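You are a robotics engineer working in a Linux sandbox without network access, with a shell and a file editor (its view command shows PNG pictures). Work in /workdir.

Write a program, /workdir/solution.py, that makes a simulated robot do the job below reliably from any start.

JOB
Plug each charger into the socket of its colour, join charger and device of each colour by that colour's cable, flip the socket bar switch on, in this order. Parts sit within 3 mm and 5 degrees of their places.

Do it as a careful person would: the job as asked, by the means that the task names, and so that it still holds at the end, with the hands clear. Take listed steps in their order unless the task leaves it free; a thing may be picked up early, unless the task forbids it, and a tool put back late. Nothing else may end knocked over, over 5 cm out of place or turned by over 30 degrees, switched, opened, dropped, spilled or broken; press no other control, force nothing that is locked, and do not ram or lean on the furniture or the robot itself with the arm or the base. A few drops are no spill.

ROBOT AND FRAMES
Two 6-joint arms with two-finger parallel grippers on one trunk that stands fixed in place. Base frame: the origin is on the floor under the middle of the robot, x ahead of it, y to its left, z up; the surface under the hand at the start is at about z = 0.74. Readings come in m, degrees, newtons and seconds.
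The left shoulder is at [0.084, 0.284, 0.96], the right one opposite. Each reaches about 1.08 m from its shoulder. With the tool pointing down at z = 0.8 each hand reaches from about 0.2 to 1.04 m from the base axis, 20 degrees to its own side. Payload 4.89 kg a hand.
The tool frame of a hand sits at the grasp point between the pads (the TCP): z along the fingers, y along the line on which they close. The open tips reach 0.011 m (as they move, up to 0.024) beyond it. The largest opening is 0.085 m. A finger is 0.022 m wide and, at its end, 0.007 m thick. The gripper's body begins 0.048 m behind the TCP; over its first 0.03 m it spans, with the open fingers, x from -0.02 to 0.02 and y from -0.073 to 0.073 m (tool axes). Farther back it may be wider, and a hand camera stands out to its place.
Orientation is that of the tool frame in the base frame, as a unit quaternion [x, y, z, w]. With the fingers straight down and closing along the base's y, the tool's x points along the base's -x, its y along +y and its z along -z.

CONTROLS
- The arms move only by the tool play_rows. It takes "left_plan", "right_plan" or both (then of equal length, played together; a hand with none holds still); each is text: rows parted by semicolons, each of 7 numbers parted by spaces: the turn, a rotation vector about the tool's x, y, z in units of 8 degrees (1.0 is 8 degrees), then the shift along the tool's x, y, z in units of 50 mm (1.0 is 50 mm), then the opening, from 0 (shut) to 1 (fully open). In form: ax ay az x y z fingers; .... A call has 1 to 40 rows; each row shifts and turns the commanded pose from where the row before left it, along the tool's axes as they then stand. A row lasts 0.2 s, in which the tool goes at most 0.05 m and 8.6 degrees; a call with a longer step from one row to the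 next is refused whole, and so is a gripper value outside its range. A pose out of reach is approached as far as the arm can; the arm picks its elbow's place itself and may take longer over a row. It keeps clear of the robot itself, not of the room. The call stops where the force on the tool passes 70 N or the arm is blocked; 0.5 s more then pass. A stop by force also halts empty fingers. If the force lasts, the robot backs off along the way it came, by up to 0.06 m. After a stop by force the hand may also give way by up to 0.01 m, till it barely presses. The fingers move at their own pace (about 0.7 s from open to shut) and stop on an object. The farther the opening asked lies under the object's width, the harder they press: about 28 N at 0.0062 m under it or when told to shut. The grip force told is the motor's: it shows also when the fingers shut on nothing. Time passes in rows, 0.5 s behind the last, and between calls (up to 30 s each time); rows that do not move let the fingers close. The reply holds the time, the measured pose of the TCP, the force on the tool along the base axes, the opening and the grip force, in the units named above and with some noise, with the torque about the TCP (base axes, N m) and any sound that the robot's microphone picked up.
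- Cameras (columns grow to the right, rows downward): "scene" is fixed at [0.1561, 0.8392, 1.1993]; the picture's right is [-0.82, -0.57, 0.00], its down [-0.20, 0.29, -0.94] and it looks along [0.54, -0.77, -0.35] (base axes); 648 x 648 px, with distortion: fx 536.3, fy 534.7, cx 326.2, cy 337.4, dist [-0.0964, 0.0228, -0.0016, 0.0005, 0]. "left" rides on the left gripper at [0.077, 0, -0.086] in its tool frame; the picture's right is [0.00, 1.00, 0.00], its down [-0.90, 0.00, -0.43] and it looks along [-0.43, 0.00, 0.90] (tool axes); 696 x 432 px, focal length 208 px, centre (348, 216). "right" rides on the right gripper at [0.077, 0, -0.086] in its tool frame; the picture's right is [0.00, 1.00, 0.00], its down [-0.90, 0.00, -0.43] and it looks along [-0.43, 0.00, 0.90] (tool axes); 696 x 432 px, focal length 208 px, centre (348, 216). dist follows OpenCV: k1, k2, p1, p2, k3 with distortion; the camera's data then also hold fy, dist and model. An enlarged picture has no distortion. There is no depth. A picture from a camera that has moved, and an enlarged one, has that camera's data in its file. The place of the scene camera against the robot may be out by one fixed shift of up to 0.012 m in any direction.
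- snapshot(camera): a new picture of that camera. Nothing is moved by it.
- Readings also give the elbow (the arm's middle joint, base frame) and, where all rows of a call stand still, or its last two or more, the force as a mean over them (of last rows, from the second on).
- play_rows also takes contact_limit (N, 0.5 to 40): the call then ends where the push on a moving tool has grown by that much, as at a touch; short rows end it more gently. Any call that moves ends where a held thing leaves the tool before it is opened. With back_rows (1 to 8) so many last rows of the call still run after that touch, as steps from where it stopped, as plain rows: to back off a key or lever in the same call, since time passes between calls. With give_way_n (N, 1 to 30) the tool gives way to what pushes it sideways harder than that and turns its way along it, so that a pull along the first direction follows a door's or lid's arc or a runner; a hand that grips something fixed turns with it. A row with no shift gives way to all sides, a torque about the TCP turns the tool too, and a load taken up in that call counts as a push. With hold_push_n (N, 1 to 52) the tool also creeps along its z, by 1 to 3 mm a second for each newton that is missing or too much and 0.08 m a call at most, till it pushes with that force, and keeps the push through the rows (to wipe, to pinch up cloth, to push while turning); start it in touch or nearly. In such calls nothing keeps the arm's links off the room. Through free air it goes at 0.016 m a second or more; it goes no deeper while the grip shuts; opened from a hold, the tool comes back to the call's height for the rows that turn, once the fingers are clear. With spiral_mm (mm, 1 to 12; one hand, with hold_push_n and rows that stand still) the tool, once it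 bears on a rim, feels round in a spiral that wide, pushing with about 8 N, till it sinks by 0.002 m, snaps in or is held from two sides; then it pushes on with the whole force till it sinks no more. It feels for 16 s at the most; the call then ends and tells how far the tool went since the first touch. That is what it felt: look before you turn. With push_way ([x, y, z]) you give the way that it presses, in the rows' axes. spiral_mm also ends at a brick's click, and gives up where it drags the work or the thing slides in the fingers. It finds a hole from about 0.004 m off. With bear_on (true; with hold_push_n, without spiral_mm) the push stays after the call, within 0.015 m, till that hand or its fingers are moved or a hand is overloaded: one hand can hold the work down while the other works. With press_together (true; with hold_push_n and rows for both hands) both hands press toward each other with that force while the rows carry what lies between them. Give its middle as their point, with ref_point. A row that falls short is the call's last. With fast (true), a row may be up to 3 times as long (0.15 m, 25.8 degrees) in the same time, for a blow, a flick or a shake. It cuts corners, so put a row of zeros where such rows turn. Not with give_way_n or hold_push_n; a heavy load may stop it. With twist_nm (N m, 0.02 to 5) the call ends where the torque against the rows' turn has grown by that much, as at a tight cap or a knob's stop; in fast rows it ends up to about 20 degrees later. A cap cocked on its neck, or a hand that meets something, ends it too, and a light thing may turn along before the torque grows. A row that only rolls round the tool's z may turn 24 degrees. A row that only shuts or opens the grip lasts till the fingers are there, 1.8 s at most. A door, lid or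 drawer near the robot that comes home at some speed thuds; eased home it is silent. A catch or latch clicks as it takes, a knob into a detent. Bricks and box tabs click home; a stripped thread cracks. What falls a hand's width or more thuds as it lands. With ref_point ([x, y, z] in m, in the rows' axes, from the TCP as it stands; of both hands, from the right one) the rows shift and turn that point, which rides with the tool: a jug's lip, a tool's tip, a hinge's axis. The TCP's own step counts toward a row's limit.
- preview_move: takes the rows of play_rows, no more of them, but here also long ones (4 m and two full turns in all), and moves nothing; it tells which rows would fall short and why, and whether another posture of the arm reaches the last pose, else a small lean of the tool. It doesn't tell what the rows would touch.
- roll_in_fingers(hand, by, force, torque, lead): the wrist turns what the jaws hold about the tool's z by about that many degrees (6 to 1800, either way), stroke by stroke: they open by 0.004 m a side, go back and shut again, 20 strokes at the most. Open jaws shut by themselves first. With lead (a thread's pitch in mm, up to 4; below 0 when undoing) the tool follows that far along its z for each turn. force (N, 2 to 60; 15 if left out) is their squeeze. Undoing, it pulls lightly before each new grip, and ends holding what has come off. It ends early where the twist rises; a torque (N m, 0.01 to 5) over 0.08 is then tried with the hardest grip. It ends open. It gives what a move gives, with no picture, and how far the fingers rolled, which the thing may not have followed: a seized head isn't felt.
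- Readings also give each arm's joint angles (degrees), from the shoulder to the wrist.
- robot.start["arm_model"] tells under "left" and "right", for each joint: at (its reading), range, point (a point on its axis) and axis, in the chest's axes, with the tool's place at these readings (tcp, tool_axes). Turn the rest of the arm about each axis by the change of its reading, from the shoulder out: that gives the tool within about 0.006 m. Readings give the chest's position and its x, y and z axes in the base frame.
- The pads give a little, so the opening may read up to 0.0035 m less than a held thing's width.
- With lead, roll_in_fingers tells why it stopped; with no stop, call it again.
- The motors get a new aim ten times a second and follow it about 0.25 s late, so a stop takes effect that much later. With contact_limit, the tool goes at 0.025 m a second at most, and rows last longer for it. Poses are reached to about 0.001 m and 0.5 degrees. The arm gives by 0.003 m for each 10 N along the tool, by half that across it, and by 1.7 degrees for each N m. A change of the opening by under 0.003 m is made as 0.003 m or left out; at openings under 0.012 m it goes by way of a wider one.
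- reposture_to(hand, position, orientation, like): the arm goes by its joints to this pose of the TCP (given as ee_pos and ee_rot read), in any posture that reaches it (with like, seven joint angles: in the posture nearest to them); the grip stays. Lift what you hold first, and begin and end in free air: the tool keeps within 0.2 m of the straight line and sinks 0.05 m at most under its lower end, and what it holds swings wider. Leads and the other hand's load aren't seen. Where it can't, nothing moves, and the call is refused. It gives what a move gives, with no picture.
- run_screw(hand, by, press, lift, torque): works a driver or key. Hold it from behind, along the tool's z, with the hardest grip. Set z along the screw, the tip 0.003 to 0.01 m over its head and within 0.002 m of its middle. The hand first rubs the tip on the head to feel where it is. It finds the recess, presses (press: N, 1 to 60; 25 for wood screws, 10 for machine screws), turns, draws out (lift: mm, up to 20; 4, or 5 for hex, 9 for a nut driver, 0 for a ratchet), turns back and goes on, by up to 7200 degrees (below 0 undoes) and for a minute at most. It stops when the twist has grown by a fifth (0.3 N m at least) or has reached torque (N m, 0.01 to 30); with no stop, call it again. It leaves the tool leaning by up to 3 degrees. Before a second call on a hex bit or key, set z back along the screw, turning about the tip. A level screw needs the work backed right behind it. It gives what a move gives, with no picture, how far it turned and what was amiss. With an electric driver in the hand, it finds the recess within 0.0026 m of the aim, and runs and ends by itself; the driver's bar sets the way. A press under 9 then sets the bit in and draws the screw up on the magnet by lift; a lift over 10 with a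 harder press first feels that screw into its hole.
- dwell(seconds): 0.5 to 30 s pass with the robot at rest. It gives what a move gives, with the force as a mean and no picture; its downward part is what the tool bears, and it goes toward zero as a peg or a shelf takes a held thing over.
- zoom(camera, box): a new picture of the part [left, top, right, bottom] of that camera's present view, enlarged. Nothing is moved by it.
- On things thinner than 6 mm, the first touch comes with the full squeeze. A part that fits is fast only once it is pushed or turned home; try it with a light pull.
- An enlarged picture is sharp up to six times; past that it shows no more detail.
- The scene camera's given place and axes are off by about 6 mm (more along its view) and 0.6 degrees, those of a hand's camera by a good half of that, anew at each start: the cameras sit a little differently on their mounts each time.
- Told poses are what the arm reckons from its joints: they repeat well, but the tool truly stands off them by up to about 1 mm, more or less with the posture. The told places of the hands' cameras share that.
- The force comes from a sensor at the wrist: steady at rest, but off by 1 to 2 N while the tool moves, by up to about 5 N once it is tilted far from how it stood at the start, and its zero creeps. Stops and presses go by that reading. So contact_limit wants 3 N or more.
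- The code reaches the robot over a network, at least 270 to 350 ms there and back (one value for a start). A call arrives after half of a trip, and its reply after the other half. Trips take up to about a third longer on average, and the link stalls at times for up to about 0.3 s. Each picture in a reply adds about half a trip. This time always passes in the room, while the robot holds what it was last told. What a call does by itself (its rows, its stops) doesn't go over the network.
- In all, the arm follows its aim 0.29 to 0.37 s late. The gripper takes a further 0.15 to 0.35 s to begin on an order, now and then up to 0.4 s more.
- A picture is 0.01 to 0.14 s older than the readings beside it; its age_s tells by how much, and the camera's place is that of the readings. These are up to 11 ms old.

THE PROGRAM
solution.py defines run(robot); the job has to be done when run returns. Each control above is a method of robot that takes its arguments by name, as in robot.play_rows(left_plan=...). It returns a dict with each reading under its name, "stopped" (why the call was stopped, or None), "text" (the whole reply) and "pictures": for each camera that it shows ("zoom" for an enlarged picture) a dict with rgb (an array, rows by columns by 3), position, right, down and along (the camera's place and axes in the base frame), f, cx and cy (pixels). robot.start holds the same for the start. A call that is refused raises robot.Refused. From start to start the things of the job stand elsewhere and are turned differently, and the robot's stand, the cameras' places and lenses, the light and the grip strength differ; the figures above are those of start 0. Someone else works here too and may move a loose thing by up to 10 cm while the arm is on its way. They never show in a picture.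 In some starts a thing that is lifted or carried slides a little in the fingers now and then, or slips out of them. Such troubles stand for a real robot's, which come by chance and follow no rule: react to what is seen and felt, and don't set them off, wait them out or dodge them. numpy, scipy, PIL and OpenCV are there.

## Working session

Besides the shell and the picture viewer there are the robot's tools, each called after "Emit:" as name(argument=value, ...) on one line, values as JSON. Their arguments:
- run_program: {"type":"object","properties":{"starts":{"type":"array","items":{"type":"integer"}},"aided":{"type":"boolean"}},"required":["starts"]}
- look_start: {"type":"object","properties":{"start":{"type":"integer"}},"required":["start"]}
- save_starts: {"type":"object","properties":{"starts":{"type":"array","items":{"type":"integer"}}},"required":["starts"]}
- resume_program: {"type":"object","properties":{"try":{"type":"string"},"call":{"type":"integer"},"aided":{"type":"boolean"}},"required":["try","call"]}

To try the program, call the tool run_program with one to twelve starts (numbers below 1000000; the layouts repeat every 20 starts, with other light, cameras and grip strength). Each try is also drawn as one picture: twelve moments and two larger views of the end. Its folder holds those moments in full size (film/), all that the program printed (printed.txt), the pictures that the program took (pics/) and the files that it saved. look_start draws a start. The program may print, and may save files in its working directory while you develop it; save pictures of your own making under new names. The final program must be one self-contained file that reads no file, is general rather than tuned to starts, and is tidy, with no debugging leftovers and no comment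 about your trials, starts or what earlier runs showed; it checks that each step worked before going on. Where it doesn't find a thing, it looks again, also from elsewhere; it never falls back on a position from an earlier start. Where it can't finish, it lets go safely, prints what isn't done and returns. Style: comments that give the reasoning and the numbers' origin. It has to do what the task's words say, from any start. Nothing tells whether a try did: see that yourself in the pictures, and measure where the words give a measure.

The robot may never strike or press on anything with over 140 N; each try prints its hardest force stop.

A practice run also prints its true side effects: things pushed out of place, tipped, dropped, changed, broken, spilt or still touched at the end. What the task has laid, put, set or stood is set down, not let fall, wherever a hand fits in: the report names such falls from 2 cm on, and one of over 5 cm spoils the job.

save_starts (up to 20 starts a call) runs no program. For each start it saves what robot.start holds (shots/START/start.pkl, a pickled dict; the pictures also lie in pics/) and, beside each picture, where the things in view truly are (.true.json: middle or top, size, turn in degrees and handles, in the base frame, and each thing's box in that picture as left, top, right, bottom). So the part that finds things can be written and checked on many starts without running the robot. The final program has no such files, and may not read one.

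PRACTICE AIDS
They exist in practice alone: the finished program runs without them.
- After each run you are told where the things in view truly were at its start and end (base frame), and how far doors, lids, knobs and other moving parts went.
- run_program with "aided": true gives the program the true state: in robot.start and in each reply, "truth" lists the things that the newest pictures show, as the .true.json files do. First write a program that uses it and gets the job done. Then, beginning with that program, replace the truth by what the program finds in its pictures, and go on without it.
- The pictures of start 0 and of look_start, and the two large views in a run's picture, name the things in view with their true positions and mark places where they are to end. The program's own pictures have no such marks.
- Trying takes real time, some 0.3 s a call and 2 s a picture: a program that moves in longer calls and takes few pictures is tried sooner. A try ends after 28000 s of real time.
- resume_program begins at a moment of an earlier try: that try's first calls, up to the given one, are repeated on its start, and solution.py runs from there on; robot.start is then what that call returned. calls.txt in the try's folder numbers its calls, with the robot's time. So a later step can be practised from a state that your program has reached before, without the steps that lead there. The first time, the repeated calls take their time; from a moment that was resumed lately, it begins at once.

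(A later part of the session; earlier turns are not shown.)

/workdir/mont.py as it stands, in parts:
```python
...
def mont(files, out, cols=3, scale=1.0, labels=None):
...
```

```bash
cd /workdir && sed -n 520,1020p solution.py
```

```text
            found.append((max(ways, key=lambda way: prongs_ahead(way) * (not toppled(pose))
                              + 1.5 * np.cos(np.radians(way[3]))), support))
    return [pose for pose, support in sorted(found, key=lambda pair: -pair[1]) if support > 0.45]


def measure_lying(views, thing, rough):
    """A spotted thing's pose, and how well it fits, from two views.

    The first left open how high it lies, say on a rim or a cable; the second tells."""
    parts, sight = shape(*thing), (rough[:3] - views[0].eye) / (views[0].eye[2] - rough[2])

    def tilted(pose, tilts, shifts, band):
        pose = search(views, parts, [pose + [0, 0, 0, 0, *tilt] for tilt in tilts], shifts, band)
        return fit(views, parts, pose, [5, 5, 3, 5, 8, 8], 1 + band / 3)

    pose = search(views[1:], parts[:1], [rough], grid([26], 1.0) * sight)
    pose, support = fit(views, parts, pose, [5, 5, 3, 5, 3, 3], 3)
    if support < 0.85:                    # it may lie aslant
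        trial = tilted(pose, grid((24, 24), 12.0), grid((4, 4, 4), 1.0), 3)
        pose, support = trial if trial[1] > support + 0.05 else (pose, support)
    if support < 0.8 and thing[1] is CHARGER:     # after a fall, it may lie any way up
        shifts = grid([28], 2.0) * sight + grid((4, 4, 0), 2.0)[:, None]
        trial = tilted(rough, grid((36, 90), 18.0), shifts.reshape(-1, 3), 6)
        pose, support = trial if trial[1] > max(support + 0.05, 0.65) else (pose, support)
    return pose, support


def lettered(view, colour, pose):
    """Whether a charger's top has its print. That gives a contrast of 11 or more, grain up to 5.

    Its lower half is left out, as something beside a toppled charger may hide that."""
    face = grid((16, 12, 0), 0.5).reshape(65, -1, 3) + CHARGER.body[2] / 2 * Z
    upper, contrast = face[..., 1] * np.sin(np.radians(pose[5])) > -2, 0
    for layer in colour, "dark":
        shade = view.sample(view.layer(layer), view.pixel(placed(face, pose)))
        contrast += np.percentile(abs(shade - ndimage.gaussian_filter(shade, 5))[upper], 90)
    return contrast > 7


# ---------------------------------------------------------------- how a camera sits

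def match_features(views, target):
    """Pixels of the same spots in all views (NaN where unseen), matched on plans of the desk."""
    scale, half = 0.45, np.array([110, 170])
    corner, size = target[:2] - half, tuple(int(n) for n in 2 * half / scale)
    sift = cv2.SIFT_create(3000, contrastThreshold=0.004)
    features = []
    for view in views:
        grey = cv2.cvtColor(view.picture["rgb"], cv2.COLOR_RGB2GRAY)
        plan = view.plan(grey, target[2], corner, size, scale)
        shown = cv2.erode(view.plan(np.full_like(grey, 255), target[2], corner, size, scale),
                          disc(21))
        keys = list({key.pt: key for key in sift.detect(plan, shown)}.values())
        for key in keys:
            key.angle = 0                 # all plans lie the same way round
        keys, descriptors = sift.compute(plan, keys)
        if len(keys) < 20:
            raise Trouble("too little detail in the pictures to calibrate a camera")
        places = (np.array([key.pt for key in keys]) - 0.25) * scale + corner
        features.append((np.c_[places, np.full(len(keys), target[2])], descriptors))
    first, first_descriptors = features[0]
    tracks = np.full((len(first), len(views), 2), np.nan)
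    tracks[:, 0] = views[0].pixel(first)
    for index in range(1, len(views)):
        places, descriptors = features[index]
        near = (np.linalg.norm(first[:, None] - places, axis=2) < 25).astype(np.uint8)
        for pair in cv2.BFMatcher().knnMatch(first_descriptors, descriptors, k=2, mask=near):
            if len(pair) == 2 and pair[0].distance < 0.75 * pair[1].distance:
                tracks[pair[0].queryIdx, index] = views[index].pixel(places[pair[0].trainIdx])
    return tracks[(~np.isnan(tracks[..., 0])).sum(1) >= 2]


def solve_mount(pictures, offset, target):
    """The camera's shift (mm) and turn (mrad) on its mount that make the rays of each spot meet.

    The unknowns are in units of their usual spread: 3 mm and 5 mrad for the mount, and for each
    picture 0.12 mm, by which the arm's reading of its place wavers."""
    def mount(unknowns):
        return unknowns[:6] * [3, 3, 3, 5, 5, 5]

    def views_with(unknowns):
        return [View(picture, offset + 0.12 * waver, mount(unknowns), None)
                for picture, waver in zip(pictures, unknowns[6:].reshape(-1, 3))]

    def misses(unknowns, tracks):
        views, seen, pixels = views_with(unknowns), ~np.isnan(tracks[..., 0]), np.nan_to_num(tracks)
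        rays = np.stack([view.ray(pixels[:, i]) for i, view in enumerate(views)], 1)
        rays /= np.linalg.norm(rays, axis=2, keepdims=True)
        across = (np.eye(3) - rays[..., None] * rays[..., None, :]) * seen[..., None, None]
        pull = np.einsum("tvij,vj->ti", across, [view.eye for view in views])
        spots = np.linalg.solve(across.sum(1) + 1e-9 * np.eye(3), pull[..., None])[..., 0]
        off = np.stack([view.pixel(spots) for view in views], 1) - pixels
        return off * seen[..., None], spots

    unknowns = np.zeros(6 + 3 * len(pictures))
    tracks = match_features(views_with(unknowns), target)
    # False matches are shed in rounds, as the pixels allowed shrink to the pictures' noise.
    for noise, allowed in ((4, 25), (2, 8), (1, 3), (0.5, 1.5), (0.4, 1.2)):
        off, spots = misses(unknowns, tracks)
        good = tracks[(abs(off).max((1, 2)) < allowed) & (abs(spots[:, 2] - target[2]) < 60)]
        if len(good) < 30:
            raise Trouble("too few spots agree to calibrate a camera")
        unknowns = least_squares(
            lambda trial: np.r_[softened(misses(trial, good)[0] / noise), trial],
            unknowns, method="lm", xtol=1e-3, ftol=1e-4).x
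    return mount(unknowns)


# ---------------------------------------------------------------- a hand

class Hand:
    """One arm with its fingers and camera. Rows are steps, so it keeps the pose last aimed at."""

    def __init__(self, robot, side):
        self.robot, self.side, self.sign = robot, side, 1 if side == "left" else -1
        self.base = 1000 * (np.array(robot.start["chest position"])
                            + robot.start["arm_model"][side]["point"][0])
        self.read(robot.start)
        self.resync()
        self.asked = OPEN                 # the opening that the next rows ask for
        self.grip = None                  # a held thing's (axes, middle) in the tool frame
        self.width = 0.0                  # and the opening with which it was taken
        self.snapped = False              # whether it has been heard to snap home
        self.mount, self.offsets, self.cast = np.zeros(6), [], None
        self.parked, self.way_back = False, []

    def read(self, reply):
        self.reply = reply
        self.place = 1000 * np.array(reply[self.side + "_ee_pos"])
        self.axes = Rotation.from_quat(reply[self.side + "_ee_rot"]).as_matrix()
        self.opening = 1000 * reply[self.side + "_opening"]
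        self.force = np.array(reply[self.side + "_contact_force"])
        self.torque = np.array(reply[self.side + "_ft_torque"])

    def resync(self, lead=0.0):
        """Take the aim from the readings; under load it leads them by what the arm gives."""
        self.aim, self.samples = (self.place + lead, self.axes), 1

    # The arm's links, from its model: 425 and 392 mm, which span 795 mm with the elbow still well
    # bent; the wrist adds 100 mm, stands 133 mm to the side and lies 242 mm behind the TCP.

    def beyond_reach(self, place, axes=DOWN):
        wrist = place - 242 * axes[:, 2] - self.base
        return np.hypot(wrist[..., 0], wrist[..., 1]) - 100 - np.sqrt(795 ** 2 - wrist[..., 2] ** 2)

    def facing(self, place):
        """The yaw at which the last joint is in the middle of its 350 degrees."""
        x, y = place[:2] - self.base[:2]
        return np.degrees(np.arctan2(y, x) + self.sign * np.arcsin(133 / max(np.hypot(x, y), 200)))

    def can_turn(self, place, yaw):
        return abs(wrapped(yaw - self.facing(place))) < 165

    def can_take(self, pose):
        """Whether it gets at a thing, rolled as that lies, well clear of the parked other hand."""
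        axes = tool(pose[3], 0, np.clip(slant(pose)[1], -40, 40))
        return (self.beyond_reach(pose[:3] + 25 * Z, axes) < -5 and self.can_turn(pose, pose[3])
                and distance(pose, PARKED * [1, -self.sign, 1]) > 200)

    def rows(self, way, step):
        rows, (place, axes) = [], self.aim
        for goal, goal_axes in way:
            ends = []
            for p, a in ((place, axes), (goal, goal_axes)):
                yaw, pitch, roll = angles(a @ DOWN)
                ends.append(np.r_[p, self.facing(p) + wrapped(yaw - self.facing(p)), pitch, roll])
            change = ends[1] - ends[0]
            count = max(np.linalg.norm(change[:3]) / step, np.linalg.norm(change[3:]) / 7.5, 1)
            for pose in np.linspace(*ends, int(np.ceil(count)) + 1)[1:]:
                turn = Rotation.from_matrix(axes.T @ tool(*pose[3:])).as_rotvec(degrees=True)
                rows.append([*turn / 8, *axes.T @ (pose[:3] - place) / 50])
                place, axes = pose[:3], tool(*pose[3:])
        return rows

    def play(self, rows, **options):
        for first in range(0, len(rows), 40):
            plan = "; ".join(" ".join(f"{value:.5f}" for value in [*row, self.asked / OPEN])
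                             for row in rows[first:first + 40])
            try:
                self.read(self.robot.play_rows(**{self.side + "_plan": plan}, **options))
            except self.robot.Refused as refusal:
                self.resync()
                raise Trouble(f"the {self.side} arm refused a move ({refusal})") from refusal
            self.parked = False
            self.snapped |= "snap" in self.reply["text"]
            if self.reply["stopped"]:
                break
        if self.grip and self.opening < self.width - 4:
            self.grip = None
            self.resync()
            raise Trouble("it slipped out of the fingers")

    def go(self, *way, step=45, still=1, free=True):
        """Move through (place, axes) poses; free says that the hand is to end in free air."""
        self.play(self.rows(way, step) + [[0] * 6] * still)
        self.aim = way[-1]
        miss = self.place - self.aim[0]
        if self.reply["stopped"] or np.linalg.norm(miss) > 40:
            self.resync()
            raise Trouble(f"the {self.side} hand did not get where it was sent")
        if free and np.linalg.norm(miss) > 2:
            self.resync()
        elif free:
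            # Poses are reached to some 0.4 mm; the mean of the misses is the error of the aim kept.
            self.samples = min(self.samples + 1, 6)
            turn = Rotation.from_matrix(self.axes @ self.aim[1].T).as_rotvec() / self.samples
            self.aim = (self.aim[0] + miss / self.samples,
                        Rotation.from_rotvec(turn).as_matrix() @ self.aim[1])

    def travel(self, place, axes):
        """Take the empty hand over everything to a pose, or as near to it as the arm reaches."""
        outward = np.r_[place[:2] - self.base[:2], 0]
        place = place - max(self.beyond_reach(place, axes), 0) * outward / np.linalg.norm(outward)
        way = [(place, axes)]
        if distance(place, self.aim[0]) > 70:
            if place[2] < CLEAR:
                way.insert(0, (np.r_[place[:2], CLEAR], axes))
            if self.aim[0][2] < CLEAR:
                way.insert(0, (np.r_[self.aim[0][:2], CLEAR], self.aim[1]))
        self.go(*way)

    def park(self):
        """Draw back and up on the arm's own side, out of the other's way."""
        if self.way_back:
            way, self.way_back = self.way_back, []
            self.go(*way)
        if not self.parked:
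            self.travel(PARKED * [1, self.sign, 1], DOWN)
            self.parked = True

    def touch(self, near, beyond, axes, force=5):
        """Go briskly to near and slowly on toward beyond; says whether something was met."""
        brisk, self.aim = self.rows([(near, axes)], 5), (near, axes)
        self.play(brisk + self.rows([(beyond, axes)], 1.2), contact_limit=force)
        self.aim = beyond, axes
        if self.reply["stopped"]:
            self.resync()
        return bool(self.reply["stopped"])

    def press(self, way, force, seconds, **options):
        """Push along a way with a steady force, which builds up by some 25 N a second."""
        self.play([[0] * 6] * round(seconds / 0.2), hold_push_n=force,
                  push_way=[float(value) for value in self.axes.T @ way], **options)
        self.resync(0.0 if self.reply["stopped"] else way * max(-self.force @ way, 0) / STIFFNESS)

    def bearing_side(self):
        """Which fingertip stands on something, by the torque of a press: +1 for the left one."""
        unloaded = self.torque
        self.press(-Z, 10, 1.0)
        return np.sign(np.cross(Z, self.torque - unloaded) @ self.axes[:, 1])

    def fingers(self, opening):
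        self.asked = opening
        self.play([[0] * 6])

    def regard_as_held(self, pose):
        self.grip = self.axes.T @ turned(*pose[3:]), self.axes.T @ (pose[:3] - self.place)

    def held_pose(self):
        return np.r_[self.place + self.axes @ self.grip[1], angles(self.axes @ self.grip[0])]

    def tipping(self):
        """The held thing's pitch in the fingers."""
        return angles(DOWN @ self.grip[0])[1]

    def bringing(self, pose):
        """The tool's (place, axes) that put the held thing at a pose."""
        axes = turned(*pose[3:]) @ self.grip[0].T
        return pose[:3] - axes @ self.grip[1], axes

    def let_go(self):
        """Open by 4 mm a side, too little to meet a neighbour, and rise straight out."""
        self.grip = None
        self.fingers(min(self.opening + 8, OPEN))
        clear = np.r_[self.place[:2], max(self.place[2] + 30, CLEAR)]
        self.go((self.place + 30 * Z, self.axes), (clear, tool(angles(self.axes @ DOWN)[0])))

    def look(self, points=None, box=(0, 0, *PICTURE)):
        """A picture enlarged to take in these points, six times at most; else of a box."""
        if points is not None:
            seen = ((points - self.place - self.axes @ CAMERA) @ self.axes @ CAMERA_AXES
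                    - self.mount[:3])
            pixels = FOCAL * seen[:, :2] / seen[:, 2:] + PICTURE / 2
            half = PICTURE / 2 * np.clip((np.ptp(pixels, axis=0) / PICTURE).max(), 1 / 6, 1)
            middle = np.clip((pixels.min(0) + pixels.max(0)) / 2, half, PICTURE - half)
            box = np.rint([*middle - half, *middle + half])
        picture = self.robot.zoom(camera=self.side, box=[int(v) for v in box])["pictures"]["zoom"]
        # The camera's told place has a small fixed offset from where the arm's readings put it.
        self.offsets.append(1000 * np.array(picture["position"]) - self.place - self.axes @ CAMERA)
        if self.cast is None:
            self.cast = colour_cast(picture["rgb"])
        return View(picture, self.offset(), self.mount, self.cast)

    def offset(self):
        return np.median(self.offsets[:9], 0)

    def overlook(self, x, y, up=340):
        """A picture of the desk around (x, y) from high up, cut off short of the fingers."""
        self.asked = OPEN
        self.travel(np.array([x - up / 4, y, DESK + up]), tool(0, 15))
        return self.look(box=(146, 0, 550, 251))

    def calibrate(self, target):
        """The camera sits some mm off its told place. Looks at one spot, turned about every axis,
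        show by how much; one from farther away tells a turn on the mount from a shift."""
        self.asked, pictures = OPEN, []
        sight = np.array([-0.3, 0, 0.954])    # in the tool frame, clear of the fingers
        for shift, turn in (((0, 0, 0), (0, 0, 0)), ((0, 70, 0), (0, 0, 0)),
                            ((0, 0, 0), (35, 0, 20)), ((-20, 0, 0), (0, 22, 0)),
                            ((0, 0, 0), (-35, 0, -20)), ((-50, -40, 0), (0, 0, 0)),
                            ((-45, 0, 140), (0, 0, 0))):
            axes = tool(*turn)
            self.travel(target + shift - axes @ (250 * sight + CAMERA), axes)
            pictures.append(self.look(target + corners([70, 130, 0])).picture)
        self.mount = solve_mount(pictures, self.offset(), target)


# ---------------------------------------------------------------- the job

class Job:
    """What is known of the desk, and the steps of the work. A thing is a (colour, kind) pair."""

    def __init__(self, robot):
        self.left, self.right = Hand(robot, "left"), Hand(robot, "right")
        self.middles = {}                 # hand: the middle of its half of the things
        self.board = self.rests = self.bar = None
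        self.ports = {}                   # thing: the opening that it goes into
        self.loose = {}                   # thing: where it was last seen lying
        self.seated = {}                  # thing: where it sits, plugged in
        self.failures = Counter()         # thing: how many goes at it have failed
        self.missed = []                  # (where a thing lay, the hold that failed there)

    def other(self, hand):
        return self.right if hand is self.left else self.left

    def plugger(self, thing):
        """The hand that plugs a thing in. For a device, the other has to get round to the board."""
        if thing[1] is SMALL and self.ports[thing][1] < self.board.pose[1] + self.board.half[1] / 2:
            return self.right
        return self.left

    # Finding things.

    def get_bearings(self):
        for hand in self.left, self.right:
            for x, y in (540, 250), (420, 150), (660, 350):
                hand.travel(np.array([x, hand.sign * y, DESK + 340]), tool(0, 10))
                self.middles[hand] = middle_of_things(hand.look(), hand.sign)
                if self.middles[hand] is not None:
                    break
            else:
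                raise Trouble(f"nothing is to be seen on the {hand.side} of the desk")

        def survey(hand, half, turn):
            self.other(hand).park()
            hand.calibrate(np.r_[self.middles[hand] - [40, hand.sign * 30 * turn], BOARD_TOP - 3])
            half(turn)

        self.retry(partial(survey, self.right, self.survey_board), 4)
        self.retry(partial(survey, self.left, self.survey_bar), 4)

    @staticmethod
    def retry(step, times=3):
        """Do a step until it works; it is told which turn this is, so as to vary its way."""
        for turn in range(times):
            try:
                return step(turn)
            except Trouble as trouble:
                if turn == times - 1:
                    raise trouble
        return None

    def overlook(self, hand, turn):
        """A picture of a hand's half of the desk, from another place at each turn."""
        self.other(hand).park()
        ahead, outward = [(0, 0), (70, 110), (-130, -90), (-130, 170)][turn % 4]
        return hand.overlook(*self.middles[hand] + [ahead, hand.sign * outward])

    def survey_board(self, turn):
        view = self.overlook(self.right, turn)
        self.board = find_board(view) or self.board
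        devices = {(colour, SMALL): find_device(view, self.board, colour)
                   for colour in COLOURS if self.board and (colour, SMALL) not in self.seated}
        if not self.board or any(pose is None for pose in devices.values()):
            raise Trouble("the board with the devices is not to be seen")
        self.rests = find_rests(view, self.board)
        if not len(self.rests):
            raise Trouble("the board has no bare place to hold it by")
        self.ports.update(devices)
        self.note_loose(view)

    def survey_bar(self, turn):
        view = self.overlook(self.left, turn)
        sockets = find_sockets(view)
        if not sockets:
            raise Trouble("the four sockets are not to be seen")
        self.ports.update({(colour, CHARGER): pose for colour, pose in sockets.items()})
        self.bar = np.mean(list(sockets.values()), 0)
        self.note_loose(view)
        # The close pictures give the bar's heading to a tenth of a degree.
        things = sorted(((colour, CHARGER) for colour in COLOURS), key=lambda t: self.ports[t][1])
        self.ports.update(in_a_row({thing: self.measure_port(self.left, thing)
                                    for thing in things}))
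        self.bar = np.mean([self.ports[thing] for thing in things], 0)

    def bar_area(self):
        """The bar, 400 mm long, and the desk behind it that it hides."""
        return Area(shifted(self.bar, 95), (100, 220))

    def lying(self, view, thing):
        """Like spot, less the devices, socket frames and rocker, which have the same colours."""
        fixtures = [Area(shifted(self.board.pose, 40), self.board.half + [30, -10])]
        if self.bar is not None:
            fixtures.append(self.bar_area())
        for glare in False, True:         # sunlit desk passes for glare, so that comes second
            found = [pose for pose in spot(view, *thing, glare)
                     if not any(within(area, pose) for area in fixtures)]
            if found:
                break
        return found

    def note_loose(self, view):
        for thing in THINGS:
            if thing not in self.seated and (found := self.lying(view, thing)):
                self.loose[thing] = found[0]

    def seek(self, thing):
        """Look for a thing that is not where it was: round there first, then all over the desk."""
        last = self.loose.pop(thing, None)
        hand = self.left if last is None or last[1] > -60 else self.right
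        if last is not None:
            self.other(hand).park()
            self.note_loose(hand.overlook(last[0] - 30, last[1], up=270))
        for turn in range(8):
            if thing not in self.loose:
                self.note_loose(self.overlook((hand, self.other(hand))[turn % 2], turn // 2))
        if thing not in self.loose:
            raise Trouble(f"the {name(thing)} is not to be seen")

    def locate(self, hand, thing):
        """Measure a loose thing from both sides. Says False if it lies elsewhere than thought."""
        guess, kind = self.loose[thing], thing[1]

        def look_from(pose, side, spread):
            up = 92 if kind in PLUGS else 100     # it shows above the fingers, at 0.2 mm a pixel
            hand.travel(shifted(pose, 0, side, up)[:3], tool(guess[3]))
            return hand.look(pose[:3] + corners([spread, spread, 0]))

        first = look_from(guess, -30, kind.body[0] + 22)
        found = self.lying(first, thing) or self.lying(hand.look(), thing)
        if not found:
            self.seek(thing)
            return False
        pose = self.loose[thing] = min(found, key=lambda pose: distance(pose, guess))
        if not (first.shows(pose[:3] + corners([tip(kind), tip(kind), 0]))
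                and abs(wrapped(pose[3] - guess[3])) < 25 and hand.can_take(pose)):
            return False
        views = [first, look_from(pose, 30, tip(kind) + 12)]
        pose, support = measure_lying(views, thing, pose)
        if support <= 0.5:
            return False
        # A charger's outline is the same upside down, but then its port would not take the plug.
        if kind is CHARGER and (self.failures[thing] or toppled(pose)):
            if toppled(pose):
                views = [look_from(pose, -110 * np.sin(np.radians(pose[5])), tip(kind))]
            if not any(lettered(view, thing[0], pose) for view in views):
                pose[5] = wrapped(pose[5] + 180)
        self.loose[thing] = pose
        return hand.can_take(pose)

    def measure_port(self, hand, thing):
        """Measure the opening that a thing goes into, from both sides and with empty fingers."""
        colour, kind = thing
        guess = self.ports[thing]
        doubt = {CHARGER: (9, 8, 5), WIDE: (2, 3, 3), SMALL: (8, 12, 10)}[kind]
        parts, views, hand.asked = port_shape(colour, kind), [], OPEN
        for side in -30, 30:
            place = shifted(guess, -55, side, 60 if kind is CHARGER else 45)[:3]
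            hand.travel(place, tool(guess[3]))
            views.append(hand.look(guess[:3] + corners(abs(parts[0].vertices).max(0) + doubt)))
        pose = search(views, parts, [guess], grid(doubt, 1.0 if kind is CHARGER else 0.5))
        pose, support = fit(views, parts, pose, [3, 3, 3, 0, 0, 1], 1)
        if support < 0.5:
            raise Trouble(f"the opening for the {name(thing)} is not to be seen")
        return level(pose, guess[3])

    # Handling.

    def pick(self, hand, thing, hold, turn, squarely):
        """Grip a thing. Unless it has to sit squarely, a plug may be caught by two opposite edges,
        and then seems up to 2.4 mm wider; wide and small plugs differ by 3.5 mm."""
        pose = np.r_[self.loose[thing][:4], slant(self.loose[thing])]
        if thing[1] is CHARGER:
            # A charger's slant is seen to a degree or two, so at every other go any slant counts.
            pose[4:] = self.loose[thing][4:] if turn % 2 else pose[4:]
            pose[5] = askew(pose[5])
            width = self.straddle_charger(hand, thing, hold, turn, *pose[4:])
        else:
            # A round plug's roll is hard to see, so at every other go a slight one counts as none.
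            pose[5] *= turn % 2 or abs(pose[5]) > 16
            width = self.straddle_plug(hand, thing, turn, pose[5] * squarely)
```

```bash
cd /workdir && sed -n 1020,1507p solution.py
```

```text
            width = self.straddle_plug(hand, thing, turn, pose[5] * squarely)
        hand.fingers(0)
        if not -1.6 < hand.opening - width < (1.0 if squarely else 2.6):
            raise Trouble(f"the fingers closed to {hand.opening:.1f} mm on the {name(thing)}")
        across = hand.axes[:, 1]          # the pads centre it along this line
        pose[:3] -= across * ((pose[:3] - hand.place) @ across)
        hand.width = width
        hand.regard_as_held(pose)

    def straddle_charger(self, hand, thing, hold, turn, pitch, roll):
        """Lower the open fingers round a charger; returns its width between them.

        The pads hold too well to straighten one that lies aslant, as on the tray's rim, so they
        are set flat to its faces."""
        pose, width = self.loose[thing], breadth(self.loose[thing], hold)
        hand.asked = width + (18 if hold == PLAIN and turn % 2 == 0 else 12)
        if hold.ends:
            # To turn a toppled one up, the hand starts leaning toward the side of the print.
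            lean = 20 * np.sign(pose[5]) * toppled(pose)
            side = max((1, -1), key=lambda side: (
                hand.can_turn(pose, pose[3] + 90 * side), side * lean,
                -abs(wrapped(pose[3] + 90 * side - hand.facing(pose)))))
            axes = turned(pose[3], pitch) @ tool(90 * side, abs(lean))
            # This far open, the fingertips reach 18 mm past the TCP; they stay 2 mm off the prongs.
            height = 20 + abs(axes[:, 2] @ turned(*pose[3:]))[1:] @ CHARGER.nose[1:] / 2
        else:
            # By its upper two thirds: the fingertips then stay clear of the tray. The hand follows
            # only part of its pitch, to keep off the bar; the rest is made up for at the socket.
            axes, height = turned(pose[3], pitch, roll) @ tool(0, -0.4 * pitch), 13
        place = placed(hold.ahead * X, pose) - height * axes[:, 2]
        hand.go((place - 32 * axes[:, 2], axes), step=25)
        if hand.touch(place, place, axes, 8) and hand.place[2] > place[2] + 3:
            raise Trouble(f"a finger met something beside the {name(thing)}")
        return width

    def straddle_plug(self, hand, thing, turn, roll):
        """The same for a plug, rolled with it where its twisted cable holds it aslant.

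        The pads are nearly as long as its body, so they keep 3 mm back from the front. The
        fingertips feel for the floor and stay just over it, to take as much of it as they can."""
        pose, (_, width, height) = self.loose[thing], thing[1].body
        axes, play = tool(pose[3], 0, roll), 5 if roll else (7, 5, 12)[turn % 3]
        up, hand.asked = -axes[:, 2], width + play
        # Rolled, the outer edge of the lower fingertip, which is 7 mm thick, meets the floor early.
        early = (play / 2 + 7) * np.tan(np.radians(abs(roll)))
        place = shifted(pose, -3)[:3] + (FINGERTIP - height / 2 + early) * up

        def over_floor():                 # pictures may put a plug in its tray 3.5 mm too low
            return (hand.place - place) @ up - np.clip(thing[1].level - pose[2], 0, 3.5)

        hand.go((place + 18 * up, axes), step=20)
        hand.touch(place + 4 * up, place - 3 * up, axes)
        # From 6 mm up, a finger is twice as thick, so it meets a rim or a plug 3 mm over the floor.
        # That will do for a grip. Higher up, the fingers close loosely and shove the plug clear.
        for least, most, shove in (1.5, height + 1, 0), (3.6, height - 1, 8), (3.6, height - 1, 8):
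            if least < over_floor() < most and not roll:
                above = np.r_[place[:2], hand.place[2] + 0.6]
                aside = -shove * hand.bearing_side() * axes[:, 1] if shove else 0
                place, hand.asked = place + aside, width + 2
                hand.go((above, axes), still=4)
                hand.go((above + aside, axes), step=3)
                hand.touch(above + aside, place - 3 * Z, axes)
        if over_floor() > 3.6:            # opening as they bear on it, the fingers drag it aside
            hand.press(-Z, 6, 0.8)
            hand.asked += 24
            hand.press(-Z, 6, 1.2)
            raise Trouble(f"a finger met something beside the {name(thing)}")
        # Reaching below a plug, the fingertips would catch on the board in front of its port.
        rise = (hand.place - place) @ up + (0.3 if roll or over_floor() > 1.5 else 1.2)
        hand.go((place + max(rise, -2 if roll else 0.5) * up, axes))
        return width

    @staticmethod
    def see_held(hand, thing, *also):
        """Measure how a thing sits in the fingers, where it may have slid. Returns the picture,
        which also shows the points given."""
        pose, kind = hand.held_pose(), thing[1]
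        parts, play = shape(*thing, held=True), 0.6 * kind.body[2]
        frame = placed([*corners(np.divide(kind.body, 2) + [play, 0, 0]), (tip(kind) + 5) * X],
                       pose)
        view = hand.look(np.vstack([frame, frame - play * Z, *also]))

        # One picture tells the height by the size alone: a charger's to a mm or two, a plug's
        # not at all. Short of a charger's plain slide, the grasp knows better.
        def best_fit(sinks, pitches):
            poses = [pose + [0, 0, -sink, 0, pitch, 0] for sink in sinks for pitch in pitches]
            slides = grid((play + 1, 0, 0), play / 16) @ turned(pose[3]).T
            return fit([view], parts, search([view], parts, poses, slides, band=6),
                       [3, 1, 3, 1, 4, 0] if kind is CHARGER else [3, 1, 0, 1, 1.5, 0], 2)

        found, support = best_fit([0], [0])
        if support < (0.72 if kind is CHARGER else 0.55):
            sinks, most = (np.linspace(0, 1.2 * play, 9), 45) if kind is CHARGER else ([0], 30)
            slid = best_fit(sinks, range(-most, most + 1, 5))
            found, support = slid if slid[1] > support + 0.1 else (found, support)
        if abs(found[2] - pose[2]) < 3:
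            found[:3] += (found[:3] - view.eye) * (pose[2] - found[2]) / (found[2] - view.eye[2])
        if support > 0.5:
            hand.regard_as_held(found)
        # To make up for more than 18 degrees, the gripper would lean into the bar or the devices.
        if support <= 0.5 or abs(hand.tipping()) > 18:
            raise Trouble(f"the {name(thing)} does not sit in the fingers as it should")
        return view

    def tall_things(self, but):
        chargers = [pose for thing, pose in {**self.loose, **self.seated}.items()
                    if thing[1] is CHARGER and thing != but]
        return [self.board, *(Area(pose, np.divide(CHARGER.body[:2], 2)) for pose in chargers)]

    def carry(self, hand, thing, goal, spare=0):
        """Bring the held thing over a goal: low and round the tall things, else over them."""
        start, kind = hand.held_pose(), thing[1]
        (x0, y0), (x1, y1), back = start[:2], goal[:2], min(start[0], goal[0]) - 80
        for bends in [], [(x0, y1)], [(x1, y0)], [(back, y0), (back, y1)]:
            path, underside = np.array([(x0, y0), *bends, (x1, y1)]), CARRY
            passed = np.linspace(path[:-1], path[1:], 60).reshape(-1, 2)
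            if not any(within(area, passed, tip(kind) + 2).any()
                       for area in self.tall_things(thing)):
                break
        else:
            path, underside = path[[0, -1]], TALLEST_DEVICE + 8
        height = max(underside + spare + kind.body[2] / 2, start[2])
        way = [np.r_[x0, y0, height, start[3:5], 0],
               *(level([*bend, height], goal[3]) for bend in path[1:]),
               np.r_[x1, y1, height, goal[3:]]]
        hand.go(*map(hand.bringing, way), step=24)

    def lay_down(self, hand, thing, goal, doubt=0):
        """Set the held thing down at a goal, feeling for the surface, and let go. doubt is how
        much lower than thought it may hang."""
        self.carry(hand, thing, goal, doubt)
        place, axes = hand.bringing(goal)
        hand.touch(place + (4 + doubt) * Z, place - 25 * Z, axes)
        self.loose[thing] = hand.held_pose()
        hand.let_go()

    def turn_up(self, hand, thing, goal):
        """Lay a toppled charger down rolled by 75 degrees: it settles on the next face, some 3 mm
        lower, while the hand, which leans by 55 degrees then, still clears the desk."""
        lay = self.loose[thing]
        hand.regard_as_held(np.r_[hand.held_pose()[:5], 0])
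        side = np.sign(wrapped(angles(hand.axes @ DOWN)[0] - lay[3]))
        # Heading away from the shoulder, it has the hand lean across the arm, which costs no reach.
        # Taken from the wrong side, it is only laid that way, to be rolled the next time.
        goal = np.r_[goal[:3], hand.facing(goal), 0, -75 * side * (side * lay[5] > 0)]
        self.lay_down(hand, thing, goal, doubt=10)
        self.loose[thing][5] = 0

    def clear_place(self, hand, thing):
        """The nearest place with room for a thing and fingers that its plugger reaches as well."""
        taker, pose, port = self.plugger(thing), self.loose[thing], self.ports[thing]
        view = hand.overlook(pose[0] - 60, pose[1] + 60 * taker.sign)
        places = find_clearings(view, tip(thing[1]) + 6)
        places = np.c_[places, np.full(len(places), thing[1].level)]
        good = np.maximum(*(one.beyond_reach(places + 25 * Z) for one in (hand, taker))) < -45
        leans = self.is_toppled(thing)    # a leaning hand needs more room, also from the trunk
        good &= np.hypot(*places.T[:2]) > 480 * leans
        for area in *self.tall_things(thing), self.bar_area():
            good &= ~within(area, places, 110 if leans else 70)
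        if not good.any():
            raise Trouble(f"there is no room to put the {name(thing)} down and take it anew")
        place = places[good][np.linalg.norm(places[good] - pose[:3], axis=1).argmin()]
        # It is laid heading for its port, so that a cable trails behind it.
        return level(place, np.degrees(np.arctan2(port[1] - place[1], port[0] - place[0])))

    def is_toppled(self, thing):
        return thing[1] is CHARGER and toppled(self.loose[thing])

    def best_hold(self, thing):
        """The hold with most room: 22 mm for each finger, and from the tall bar 13 mm more for
        their links. The tray is only felt, so what has failed at this place comes last."""
        pose = self.loose[thing]

        def drawbacks(hold):
            fingers = placed(grid((14, breadth(pose, hold) / 2 + 22, 0), 2.0),
                             level(shifted(pose, hold.ahead), pose[3] + 90 * hold.ends))
            crowded = sum((within(area, fingers) for area in self.tall_things(thing)),
                          within(self.bar_area(), fingers, 13))
            failed = sum(hold == tried and distance(pose, at) < 10 for at, tried in self.missed)
            # Rolled by over 25 degrees with it, the gripper's side would come down to the tray.
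            too_low = not hold.ends and abs(askew(pose[5])) > 25
            return too_low, failed, crowded.mean(), toppled(pose) and not hold.ends

        return min(HOLDS, key=drawbacks) if thing[1] is CHARGER else PLAIN

    def awkward(self, thing):
        return self.is_toppled(thing) or self.best_hold(thing) != PLAIN

    def fetch(self, thing, turn):
        """Get a thing into the hand that plugs it in. One that this hand can't take as it needs
        to is first moved to a clear place."""
        plugger = self.plugger(thing)
        for _ in range(7):
            if thing not in self.loose or not (plugger.can_take(self.loose[thing])
                                               or self.other(plugger).can_take(self.loose[thing])):
                self.seek(thing)
            hand = plugger if plugger.can_take(self.loose[thing]) else self.other(plugger)
            if not hand.can_take(self.loose[thing]):
                raise Trouble(f"the {name(thing)} lies out of reach")
            self.other(hand).park()
            direct = hand is plugger and not self.awkward(thing)
            goal = None if direct else self.clear_place(hand, thing)
            hand.asked = thing[1].body[1] + 22
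            if not self.locate(hand, thing) or (direct and self.awkward(thing)):
                continue
            hold = self.best_hold(thing)
            try:
                self.pick(hand, thing, hold, turn, direct)
            except Trouble:
                self.missed.append((self.loose[thing], hold))
                raise
            if direct:
                return
            if self.is_toppled(thing) and hold.ends:
                self.turn_up(hand, thing, goal)
            else:                         # on its side, a charger hangs 6.5 mm lower
                self.lay_down(hand, thing, goal, doubt=6.5 * self.is_toppled(thing))
        raise Trouble(f"the {name(thing)} could not be made out")

    def hold_board(self, hand, port):
        """Bear down on bare wood behind the devices: loose, the board slides at a third of the
        push that a plug needs, and held far to one side, it turns. The hand leans in from its own
        side to leave the other room, and leans more where that takes it nearer to the port."""
        wanted, options = shifted(port, 148, hand.sign * 45), []
        for yaw, lean in (108, 38), (119, 48):
            axes = tool(self.board.pose[3] + hand.sign * yaw, -lean)
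            places = (np.c_[self.rests, np.full(len(self.rests), BOARD_TOP)]
                      - axes @ [-11, 0, FINGERTIP])
            costs = (np.linalg.norm(self.rests - wanted[:2], axis=1) + 1.5 * lean
                     + 10 * np.maximum(hand.beyond_reach(places, axes) + 5, 0))
            options.append((costs.min(), places[costs.argmin()], axes))
        _, place, axes = min(options, key=lambda option: option[0])
        aside = np.array([min(place[0] - 40, 820), hand.sign * 290, DESK + 210])
        way = [(aside, tool(hand.sign * 60)), (place + [0, hand.sign * 50, 90], axes),
               (place + 14 * Z, axes)]
        hand.asked, hand.way_back = 0, way[::-1]
        hand.go(*way)
        # A touch may end a few mm early; on the flattest device it would end some 14 mm up.
        if not hand.touch(place + 5 * Z, place - 7 * Z, axes) or hand.place[2] > place[2] + 9:
            raise Trouble("the fingers did not come to rest on the board")
        # The jolt of a snap adds some 25 N, which has to stay under the 70 N that stop the arms.
        hand.press(-Z, 34, 2.2, bear_on=True)
        if hand.force[2] < 20:
            raise Trouble("the fingers do not bear on the board")

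    def take_aim(self, hand, thing):
        """See the held thing and its opening in one picture, which cancels the camera's errors.

        Returns the line of sight, along which one picture tells least."""
        port, opening = self.ports[thing], port_shape(*thing)
        if thing[1] is CHARGER:           # it hides most of its socket
            view = self.see_held(hand, thing)
        else:
            # Picking up a plug beside the board may have pushed that away by a finger's thickness.
            away = 5 * (thing[1] is SMALL)
            view = self.see_held(hand, thing,
                                 placed(opening[0].vertices + (4 + 2 * away) * X, port))
            port = search([view], opening, [shifted(port, away)], grid((3 + away, 3, 0), 0.4))
            port, support = fit([view], opening, port, [2, 2, 0, 0, 0, 0], 0.8)
            if support < 0.4:
                raise Trouble(f"the opening for the {name(thing)} is not where it was")
            self.ports[thing] = port
        return placed(tip(thing[1]) * X, hand.held_pose()) - view.eye

    def insert(self, hand, thing):
        """Push the held thing home. Where it stands on the face instead, that tells how far along
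        the line of sight it really is, and the next go is aimed the better for it."""
        kind, stood = thing[1], None
        way, home = turned(self.ports[thing][3])[:, 0], kind.nose[0]

        def before(gap):
            return hand.bringing(shifted(self.ports[thing], -tip(kind) - gap))

        def nose(place, axes):
            in_tool = hand.grip[1] + tip(kind) * hand.grip[0] @ X
            return place + axes @ in_tool - self.ports[thing][:3]

        def depth():
            return nose(hand.place, hand.axes) @ way

        def aside():
            return nose(hand.place, hand.axes) - depth() * way

        def entered():
            return depth() > max(met + 0.8, home / 5)

        for turn in range(6):
            # A stop by force ends the other hand's press, too.
            bearing = hand.reply[self.other(hand).side + "_contact_force"][2]
            if kind is SMALL and stood and bearing < 15:
                raise Trouble("the other hand no longer bears on the board")
            sight = self.take_aim(hand, thing)
            if stood and nose(*stood) @ way < 5:
                pose = hand.held_pose()
                pose[:3] -= max(nose(*stood) @ way, -5) * sight / (sight @ way)
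                hand.regard_as_held(pose)
            hand.go(before(2.5), step=5)
            hand.snapped = False
            hand.touch(before(2.5)[0], *before(-6), 4)
            if kind is CHARGER:           # pushed after a slide, it would lever itself out
                self.see_held(hand, thing)
            met = depth()
            # Standing 3 mm short, or farther aside than is felt round, it has slid in the fingers.
            if met > -3 and np.linalg.norm(aside()) < 5:
                hand.press(way, 9, 1.0)
                # Feeling round drags what a plug goes into, so there it waits for the second go.
                if not entered() and (turn > 0 or kind is CHARGER):
                    hand.press(way, 9, 0.4, spiral_mm=2 if turn < 3 else 4)
                # A device gives a mm or two in its bay, so there only the full push tells.
                if entered() or kind is SMALL:
                    hand.press(way, kind.push, 2.2)
                # Deeper than home with no snap, it is sliding in the fingers or shoving the board.
                if (entered() and depth() < (home - 1 if hand.snapped else home + 2.5)
                        and not hand.reply["stopped"]):
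                    hand.press(way, 1.3 * kind.push, 1.6)
            stood = hand.place, hand.axes
            if hand.snapped:
                # What a plug has dragged off the line by more than a mm is taken back.
                dragged = aside() * (1 - 1 / max(np.linalg.norm(aside()), 1)) * (kind in PLUGS)
                hand.go((hand.place - dragged, hand.axes), step=3, free=False)
                return
            hand.go(stood, (hand.place - way * (max(depth(), 0) + 3), hand.axes), before(9), step=5)
        raise Trouble(f"the {name(thing)} does not go in")

    def plug_in(self, thing):
        (colour, kind), turn = thing, self.failures[thing]
        hand, holder = self.plugger(thing), self.other(self.plugger(thing))
        if kind is SMALL and turn > 0:    # the board may have moved; if it's hidden, the port tells
            with suppress(Trouble):
                self.retry(self.survey_board, 2)
        holder.park()
        if kind in PLUGS:
            self.ports[thing] = self.measure_port(hand, thing)
        self.fetch(thing, turn)
        # It comes in straight from far enough to clear the neighbours in their sockets.
        port = self.ports[thing]
        self.carry(hand, thing, shifted(port, -tip(kind) - (65 if kind is CHARGER else 35)))
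        self.see_held(hand, thing)
        higher = hand.held_pose()[2] - port[2]
        above, axes = hand.bringing(shifted(port, -tip(kind) - 20, 0, higher))
        low = hand.bringing(shifted(port, -tip(kind) - 20, 0, 2))[0]
        hand.go((above, axes), step=12)
        if kind is CHARGER and hand.touch(low, low, axes, 8):
            raise Trouble(f"something lies in front of the {colour} socket")
        hand.go((low, axes), hand.bringing(shifted(port, -tip(kind) - 9)), step=12)
        if kind is SMALL:
            self.hold_board(holder, port)
        self.insert(hand, thing)
        self.seated[thing] = hand.held_pose()
        del self.loose[thing]
        if kind is CHARGER:
            self.ports[colour, WIDE] = shifted(self.ports[thing], -CHARGER.body[0])
        hand.let_go()
        holder.park()

    def put_back(self, hand, thing):
        """A charger goes back where it lay. A plug goes back only a little, clear of the other
        plugs: pushed far, its cable loops and rolls it over."""
        goal, kind, held = self.loose.pop(thing), thing[1], hand.held_pose()
        if kind in PLUGS:
            goals = [shifted(held, -50, side, kind.level - held[2]) for side in (0, 45, -45)]
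            goal = max(goals, key=lambda goal: min([45, *(distance(goal, other)
                                                          for other in self.loose.values())]))
        # Leaning by over 30 degrees to level it, the hand would bring its camera down on others.
        pitch = hand.tipping() - np.clip(hand.tipping(), -30, 30)
        self.lay_down(hand, thing, np.r_[goal[:4], pitch, 0], doubt=kind.body[2])

    def recover(self, thing):
        """After a failed go: leave the board, put back what is still held, lift the hands clear."""
        for hand in sorted((self.left, self.right), key=lambda hand: not hand.way_back):
            with suppress(Trouble):
                if hand.way_back:
                    hand.park()
                elif hand.grip:
                    self.put_back(hand, thing)
            with suppress(Trouble):
                if hand.grip or hand.place[2] < CLEAR - 30:
                    hand.let_go()

    def next_thing(self):
        """Chargers first, the nearest to the bar leading. Then the plugs, sparing at first those
        whose cable would come to lie over another cable's plug, and a cable's small end before its
        wide. What has failed twice waits for the others, which may be in its way."""
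        def rank(thing):
            (colour, kind), pose = thing, self.loose.get(thing, np.zeros(2))
            if kind is CHARGER:
                return 0, self.failures[thing] // 2, -pose[0]
            if thing not in self.ports:
                return (2,)
            lane = Area(shifted(self.ports[thing], -100), (100, 60))
            covers = any(within(lane, lying)
                         for other, lying in self.loose.items() if other[0] != colour)
            return (1, self.failures[thing] // 2, covers,
                    kind is WIDE and (colour, SMALL) not in self.seated, kind is WIDE,
                    distance(pose, self.ports[thing]))

        return min((thing for thing in THINGS if thing not in self.seated), key=rank)

    def inspect(self):
        """See from above that each part is still in its place; those that are not are done anew."""
        for hand, kinds in (self.right, [SMALL]), (self.left, [CHARGER, WIDE]):
            self.other(hand).park()
            things = [thing for thing in self.seated if thing[1] in kinds]
            x, y = np.mean([self.seated[thing][:2] for thing in things], 0)
            view = hand.overlook(x - 40, y, up=240)
            for colour, kind in things:
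                # Its top is looked for up to 9 mm off, as the board creeps a little with each push.
                top = grid((0.35 * kind.body[0], 0.3 * kind.body[1], 0), 1.5) + kind.body[2] / 2 * Z
                places = placed(top, self.seated[colour, kind]) + grid((9, 9, 0), 1.5)[:, None]
                shown = view.sample(view.mask(colour, glare=True), view.pixel(places)).mean(1).max()
                if shown < 0.6:
                    print(f"The {colour} {kind.name} is no longer in its place.")
                    del self.seated[colour, kind]
                    self.failures[colour, kind] += 1

    def see_rocker(self, guess):
        views, hand = [], self.left
        hand.asked = OPEN
        for side in -30, 30:
            hand.travel(shifted(guess, -20, side, 62)[:3], tool(guess[3], 10))
            views.append(hand.look(guess[:3] + corners([42, 35, 0])))
        found = spot(views[0], "red", ROCKER) or spot(views[0], "red", ROCKER, glare=True)
        if not found:
            raise Trouble("the switch is not to be seen")
        pose, parts = level(found[0], guess[3]), shape("red", ROCKER)
        sight = (pose[:3] - views[0].eye) / (views[0].eye[2] - pose[2])
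        pose = search(views, parts, [pose + [0, 0, 0, 0, pitch, 0] for pitch in (-6, 0, 6)],
                      (grid([8], 0.5) * sight + grid((3, 0, 0), 0.5)[:, None]).reshape(-1, 3))
        pose, support = fit(views, parts, pose, [3, 3, 3, 2, 8, 0], 1.5)
        if support < 0.5:
            raise Trouble("the switch could not be made out")
        return pose

    def switch_on(self, turn):
        """The rocker sits on top of the bar's middle. Its far end is marked ON, and stands
        6 degrees up while it is off."""
        hand = self.left
        self.right.park()
        rocker = self.see_rocker(np.r_[shifted(self.bar, 24 + 10 * (turn % 2))[:2], ROCKER.level,
                                       self.bar[3:]])
        if rocker[4] > -2:
            # Leaning forward, the fingers reach farther and press with their near edge alone.
            axes = tool(rocker[3], 20)
            place = placed([13, 0, ROCKER.body[2] / 2], rocker) - axes @ [11, 0, FINGERTIP]
            hand.asked = 0
            hand.go((place + 25 * Z, axes), still=3)
            hand.touch(place + 4 * Z, place - 12 * Z, axes, 10 + 6 * turn)
            hand.go((place + 30 * Z, axes))
            rocker = self.see_rocker(level(rocker, rocker[3]))
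        if rocker[4] > -2:
            raise Trouble("the switch did not go over")

    def work(self):
        self.get_bearings()
        while len(self.seated) < len(THINGS):
            if self.next_thing()[1] is CHARGER:   # it or its neighbours may have been moved
                self.note_loose(self.overlook(self.left, 0))
            thing = self.next_thing()
            try:
                self.plug_in(thing)
            except Trouble as trouble:
                print(f"A go at the {name(thing)} failed: {trouble}.")
                self.recover(thing)
                self.failures[thing] += 1
                if self.failures[thing] >= 7:
                    raise
            if len(self.seated) == len(THINGS):
                self.inspect()
        self.retry(self.switch_on)


THINGS = [(colour, kind) for kind in (CHARGER, WIDE, SMALL) for colour in COLOURS]


def name(thing):
    return f"{thing[0]} {thing[1].name}"


def run(robot):
    job = Job(robot)
    try:
        job.work()
    except (Trouble, robot.Refused) as trouble:
        undone = [name(thing) for thing in THINGS if thing not in job.seated]
        print(f"Stopped: {trouble}. Not done: {', '.join(undone + ['switch'])}.")
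    for hand in job.left, job.right:
        with suppress(Trouble):
            hand.park()
```

```bash
cd /workdir && for d in runs/050_start*; do echo "== $d"; cat $d/printed.txt; done; cat mont.py; ls runs/050_start6009 runs/050_start6009/film; ls runs/050_start6009/pics | tail -20; grep -l "parts that move" -r runs/*/*.txt 2>/dev/null | head
```

```text
== runs/050_start6001
== runs/050_start6003
== runs/050_start6004
== runs/050_start6006
== runs/050_start6008
== runs/050_start6009
== runs/050_start6011
== runs/050_start6012
== runs/050_start6014
== runs/050_start6015
== runs/050_start6017
== runs/050_start6020
import sys, cv2, numpy as np
def mont(files, out, cols=3, scale=1.0, labels=None):
    ims=[cv2.imread(f) if isinstance(f,str) else f for f in files]
    ims=[cv2.resize(i,None,fx=scale,fy=scale,interpolation=cv2.INTER_AREA if scale<1 else cv2.INTER_CUBIC) for i in ims]
    h=max(i.shape[0] for i in ims); w=max(i.shape[1] for i in ims)
    rows=(len(ims)+cols-1)//cols
    M=np.zeros((rows*h,cols*w,3),np.uint8)
    for k,i in enumerate(ims):
        r,c=divmod(k,cols); M[r*h:r*h+i.shape[0],c*w:c*w+i.shape[1]]=i
        t=labels[k] if labels else (files[k][-28:] if isinstance(files[k],str) else str(k))
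        cv2.putText(M,t,(c*w+4,r*h+14),0,0.45,(0,255,255),1)
    cv2.imwrite(out,M)
if __name__=='__main__':
    mont(sys.argv[4:],sys.argv[1],int(sys.argv[2]),float(sys.argv[3]))
runs/050_start6009:
calls.txt
film
film.png
pics
printed.txt
solution.py

runs/050_start6009/film:
00_0s.png
01_41s.png
02_67s.png
03_105s.png
04_141s.png
05_200s.png
06_257s.png
07_363s.png
08_451s.png
09_622s.png
10_743s.png
11_838s.png
415_zoom.json
415_zoom.png
421_zoom.json
421_zoom.png
424_zoom.json
424_zoom.png
430_zoom.json
430_zoom.png
440_zoom.json
440_zoom.png
443_zoom.json
443_zoom.png
445_zoom.json
445_zoom.png
447_zoom.json
447_zoom.png
453_zoom.json
453_zoom.png
455_zoom.json
455_zoom.png
```

View /workdir/runs/050_start6009/film.png

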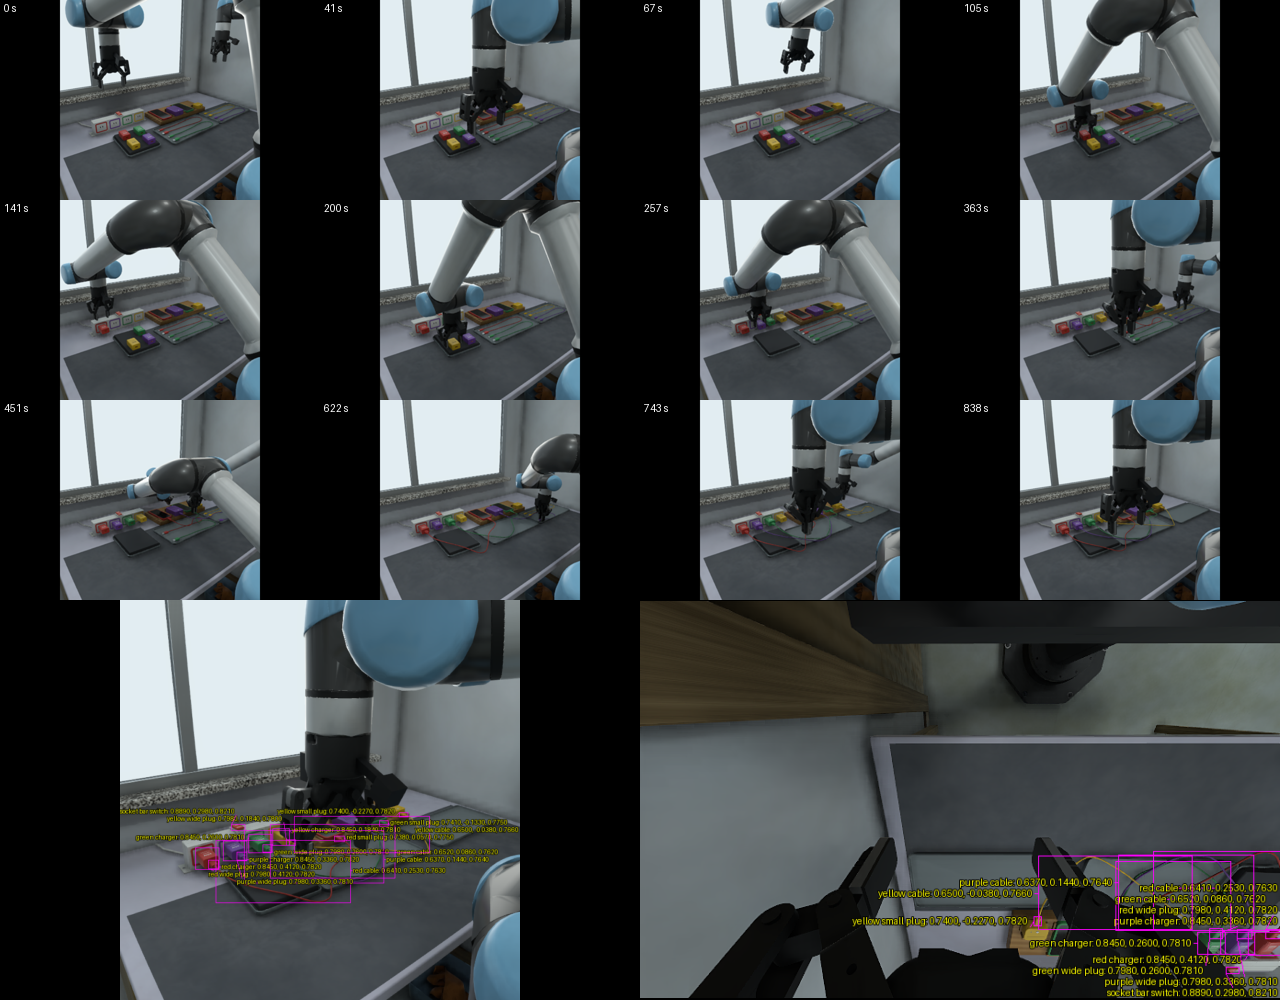

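```bash
cd /workdir && python3 - <<'E'
import glob
from mont import mont
sw=[];lab=[];insp=[];il=[]
for d in sorted(glob.glob('runs/050_start*')):
    z=sorted(glob.glob(d+'/pics/*_zoom.png'))
    sw+= [z[-3], z[-1]]; lab+=[d[-4:]+' before', d[-4:]+' after']
    insp+=[z[-6],z[-5]]; il+=[d[-4:]+' R', d[-4:]+' L']
mont(sw,'v/sw050.png',6,0.42,lab)
mont(insp[:12],'v/in050a.png',4,0.62,il[:12])
mont(insp[12:],'v/in050b.png',4,0.62,il[12:])
E
tail -30 runs/050_start6009/calls.txt | cut -c1-220
```

```text
376 781.0 s play_rows
377 783.1 s play_rows
378 785.1 s play_rows
379 787.0 s play_rows
380 787.3 s zoom
381 789.2 s play_rows
382 791.6 s play_rows
383 793.5 s play_rows
384 796.7 s play_rows
385 798.4 s play_rows
386 800.4 s play_rows
387 802.0 s play_rows
388 805.8 s play_rows
389 809.2 s play_rows
390 809.5 s zoom
391 813.1 s play_rows
392 816.3 s play_rows
393 816.6 s zoom
394 819.1 s play_rows
395 819.4 s zoom
396 821.2 s play_rows
397 821.6 s zoom
398 824.0 s play_rows
399 828.2 s play_rows
400 829.6 s play_rows
401 831.1 s play_rows
402 831.5 s zoom
403 833.2 s play_rows
404 833.5 s zoom
405 837.7 s play_rows
```

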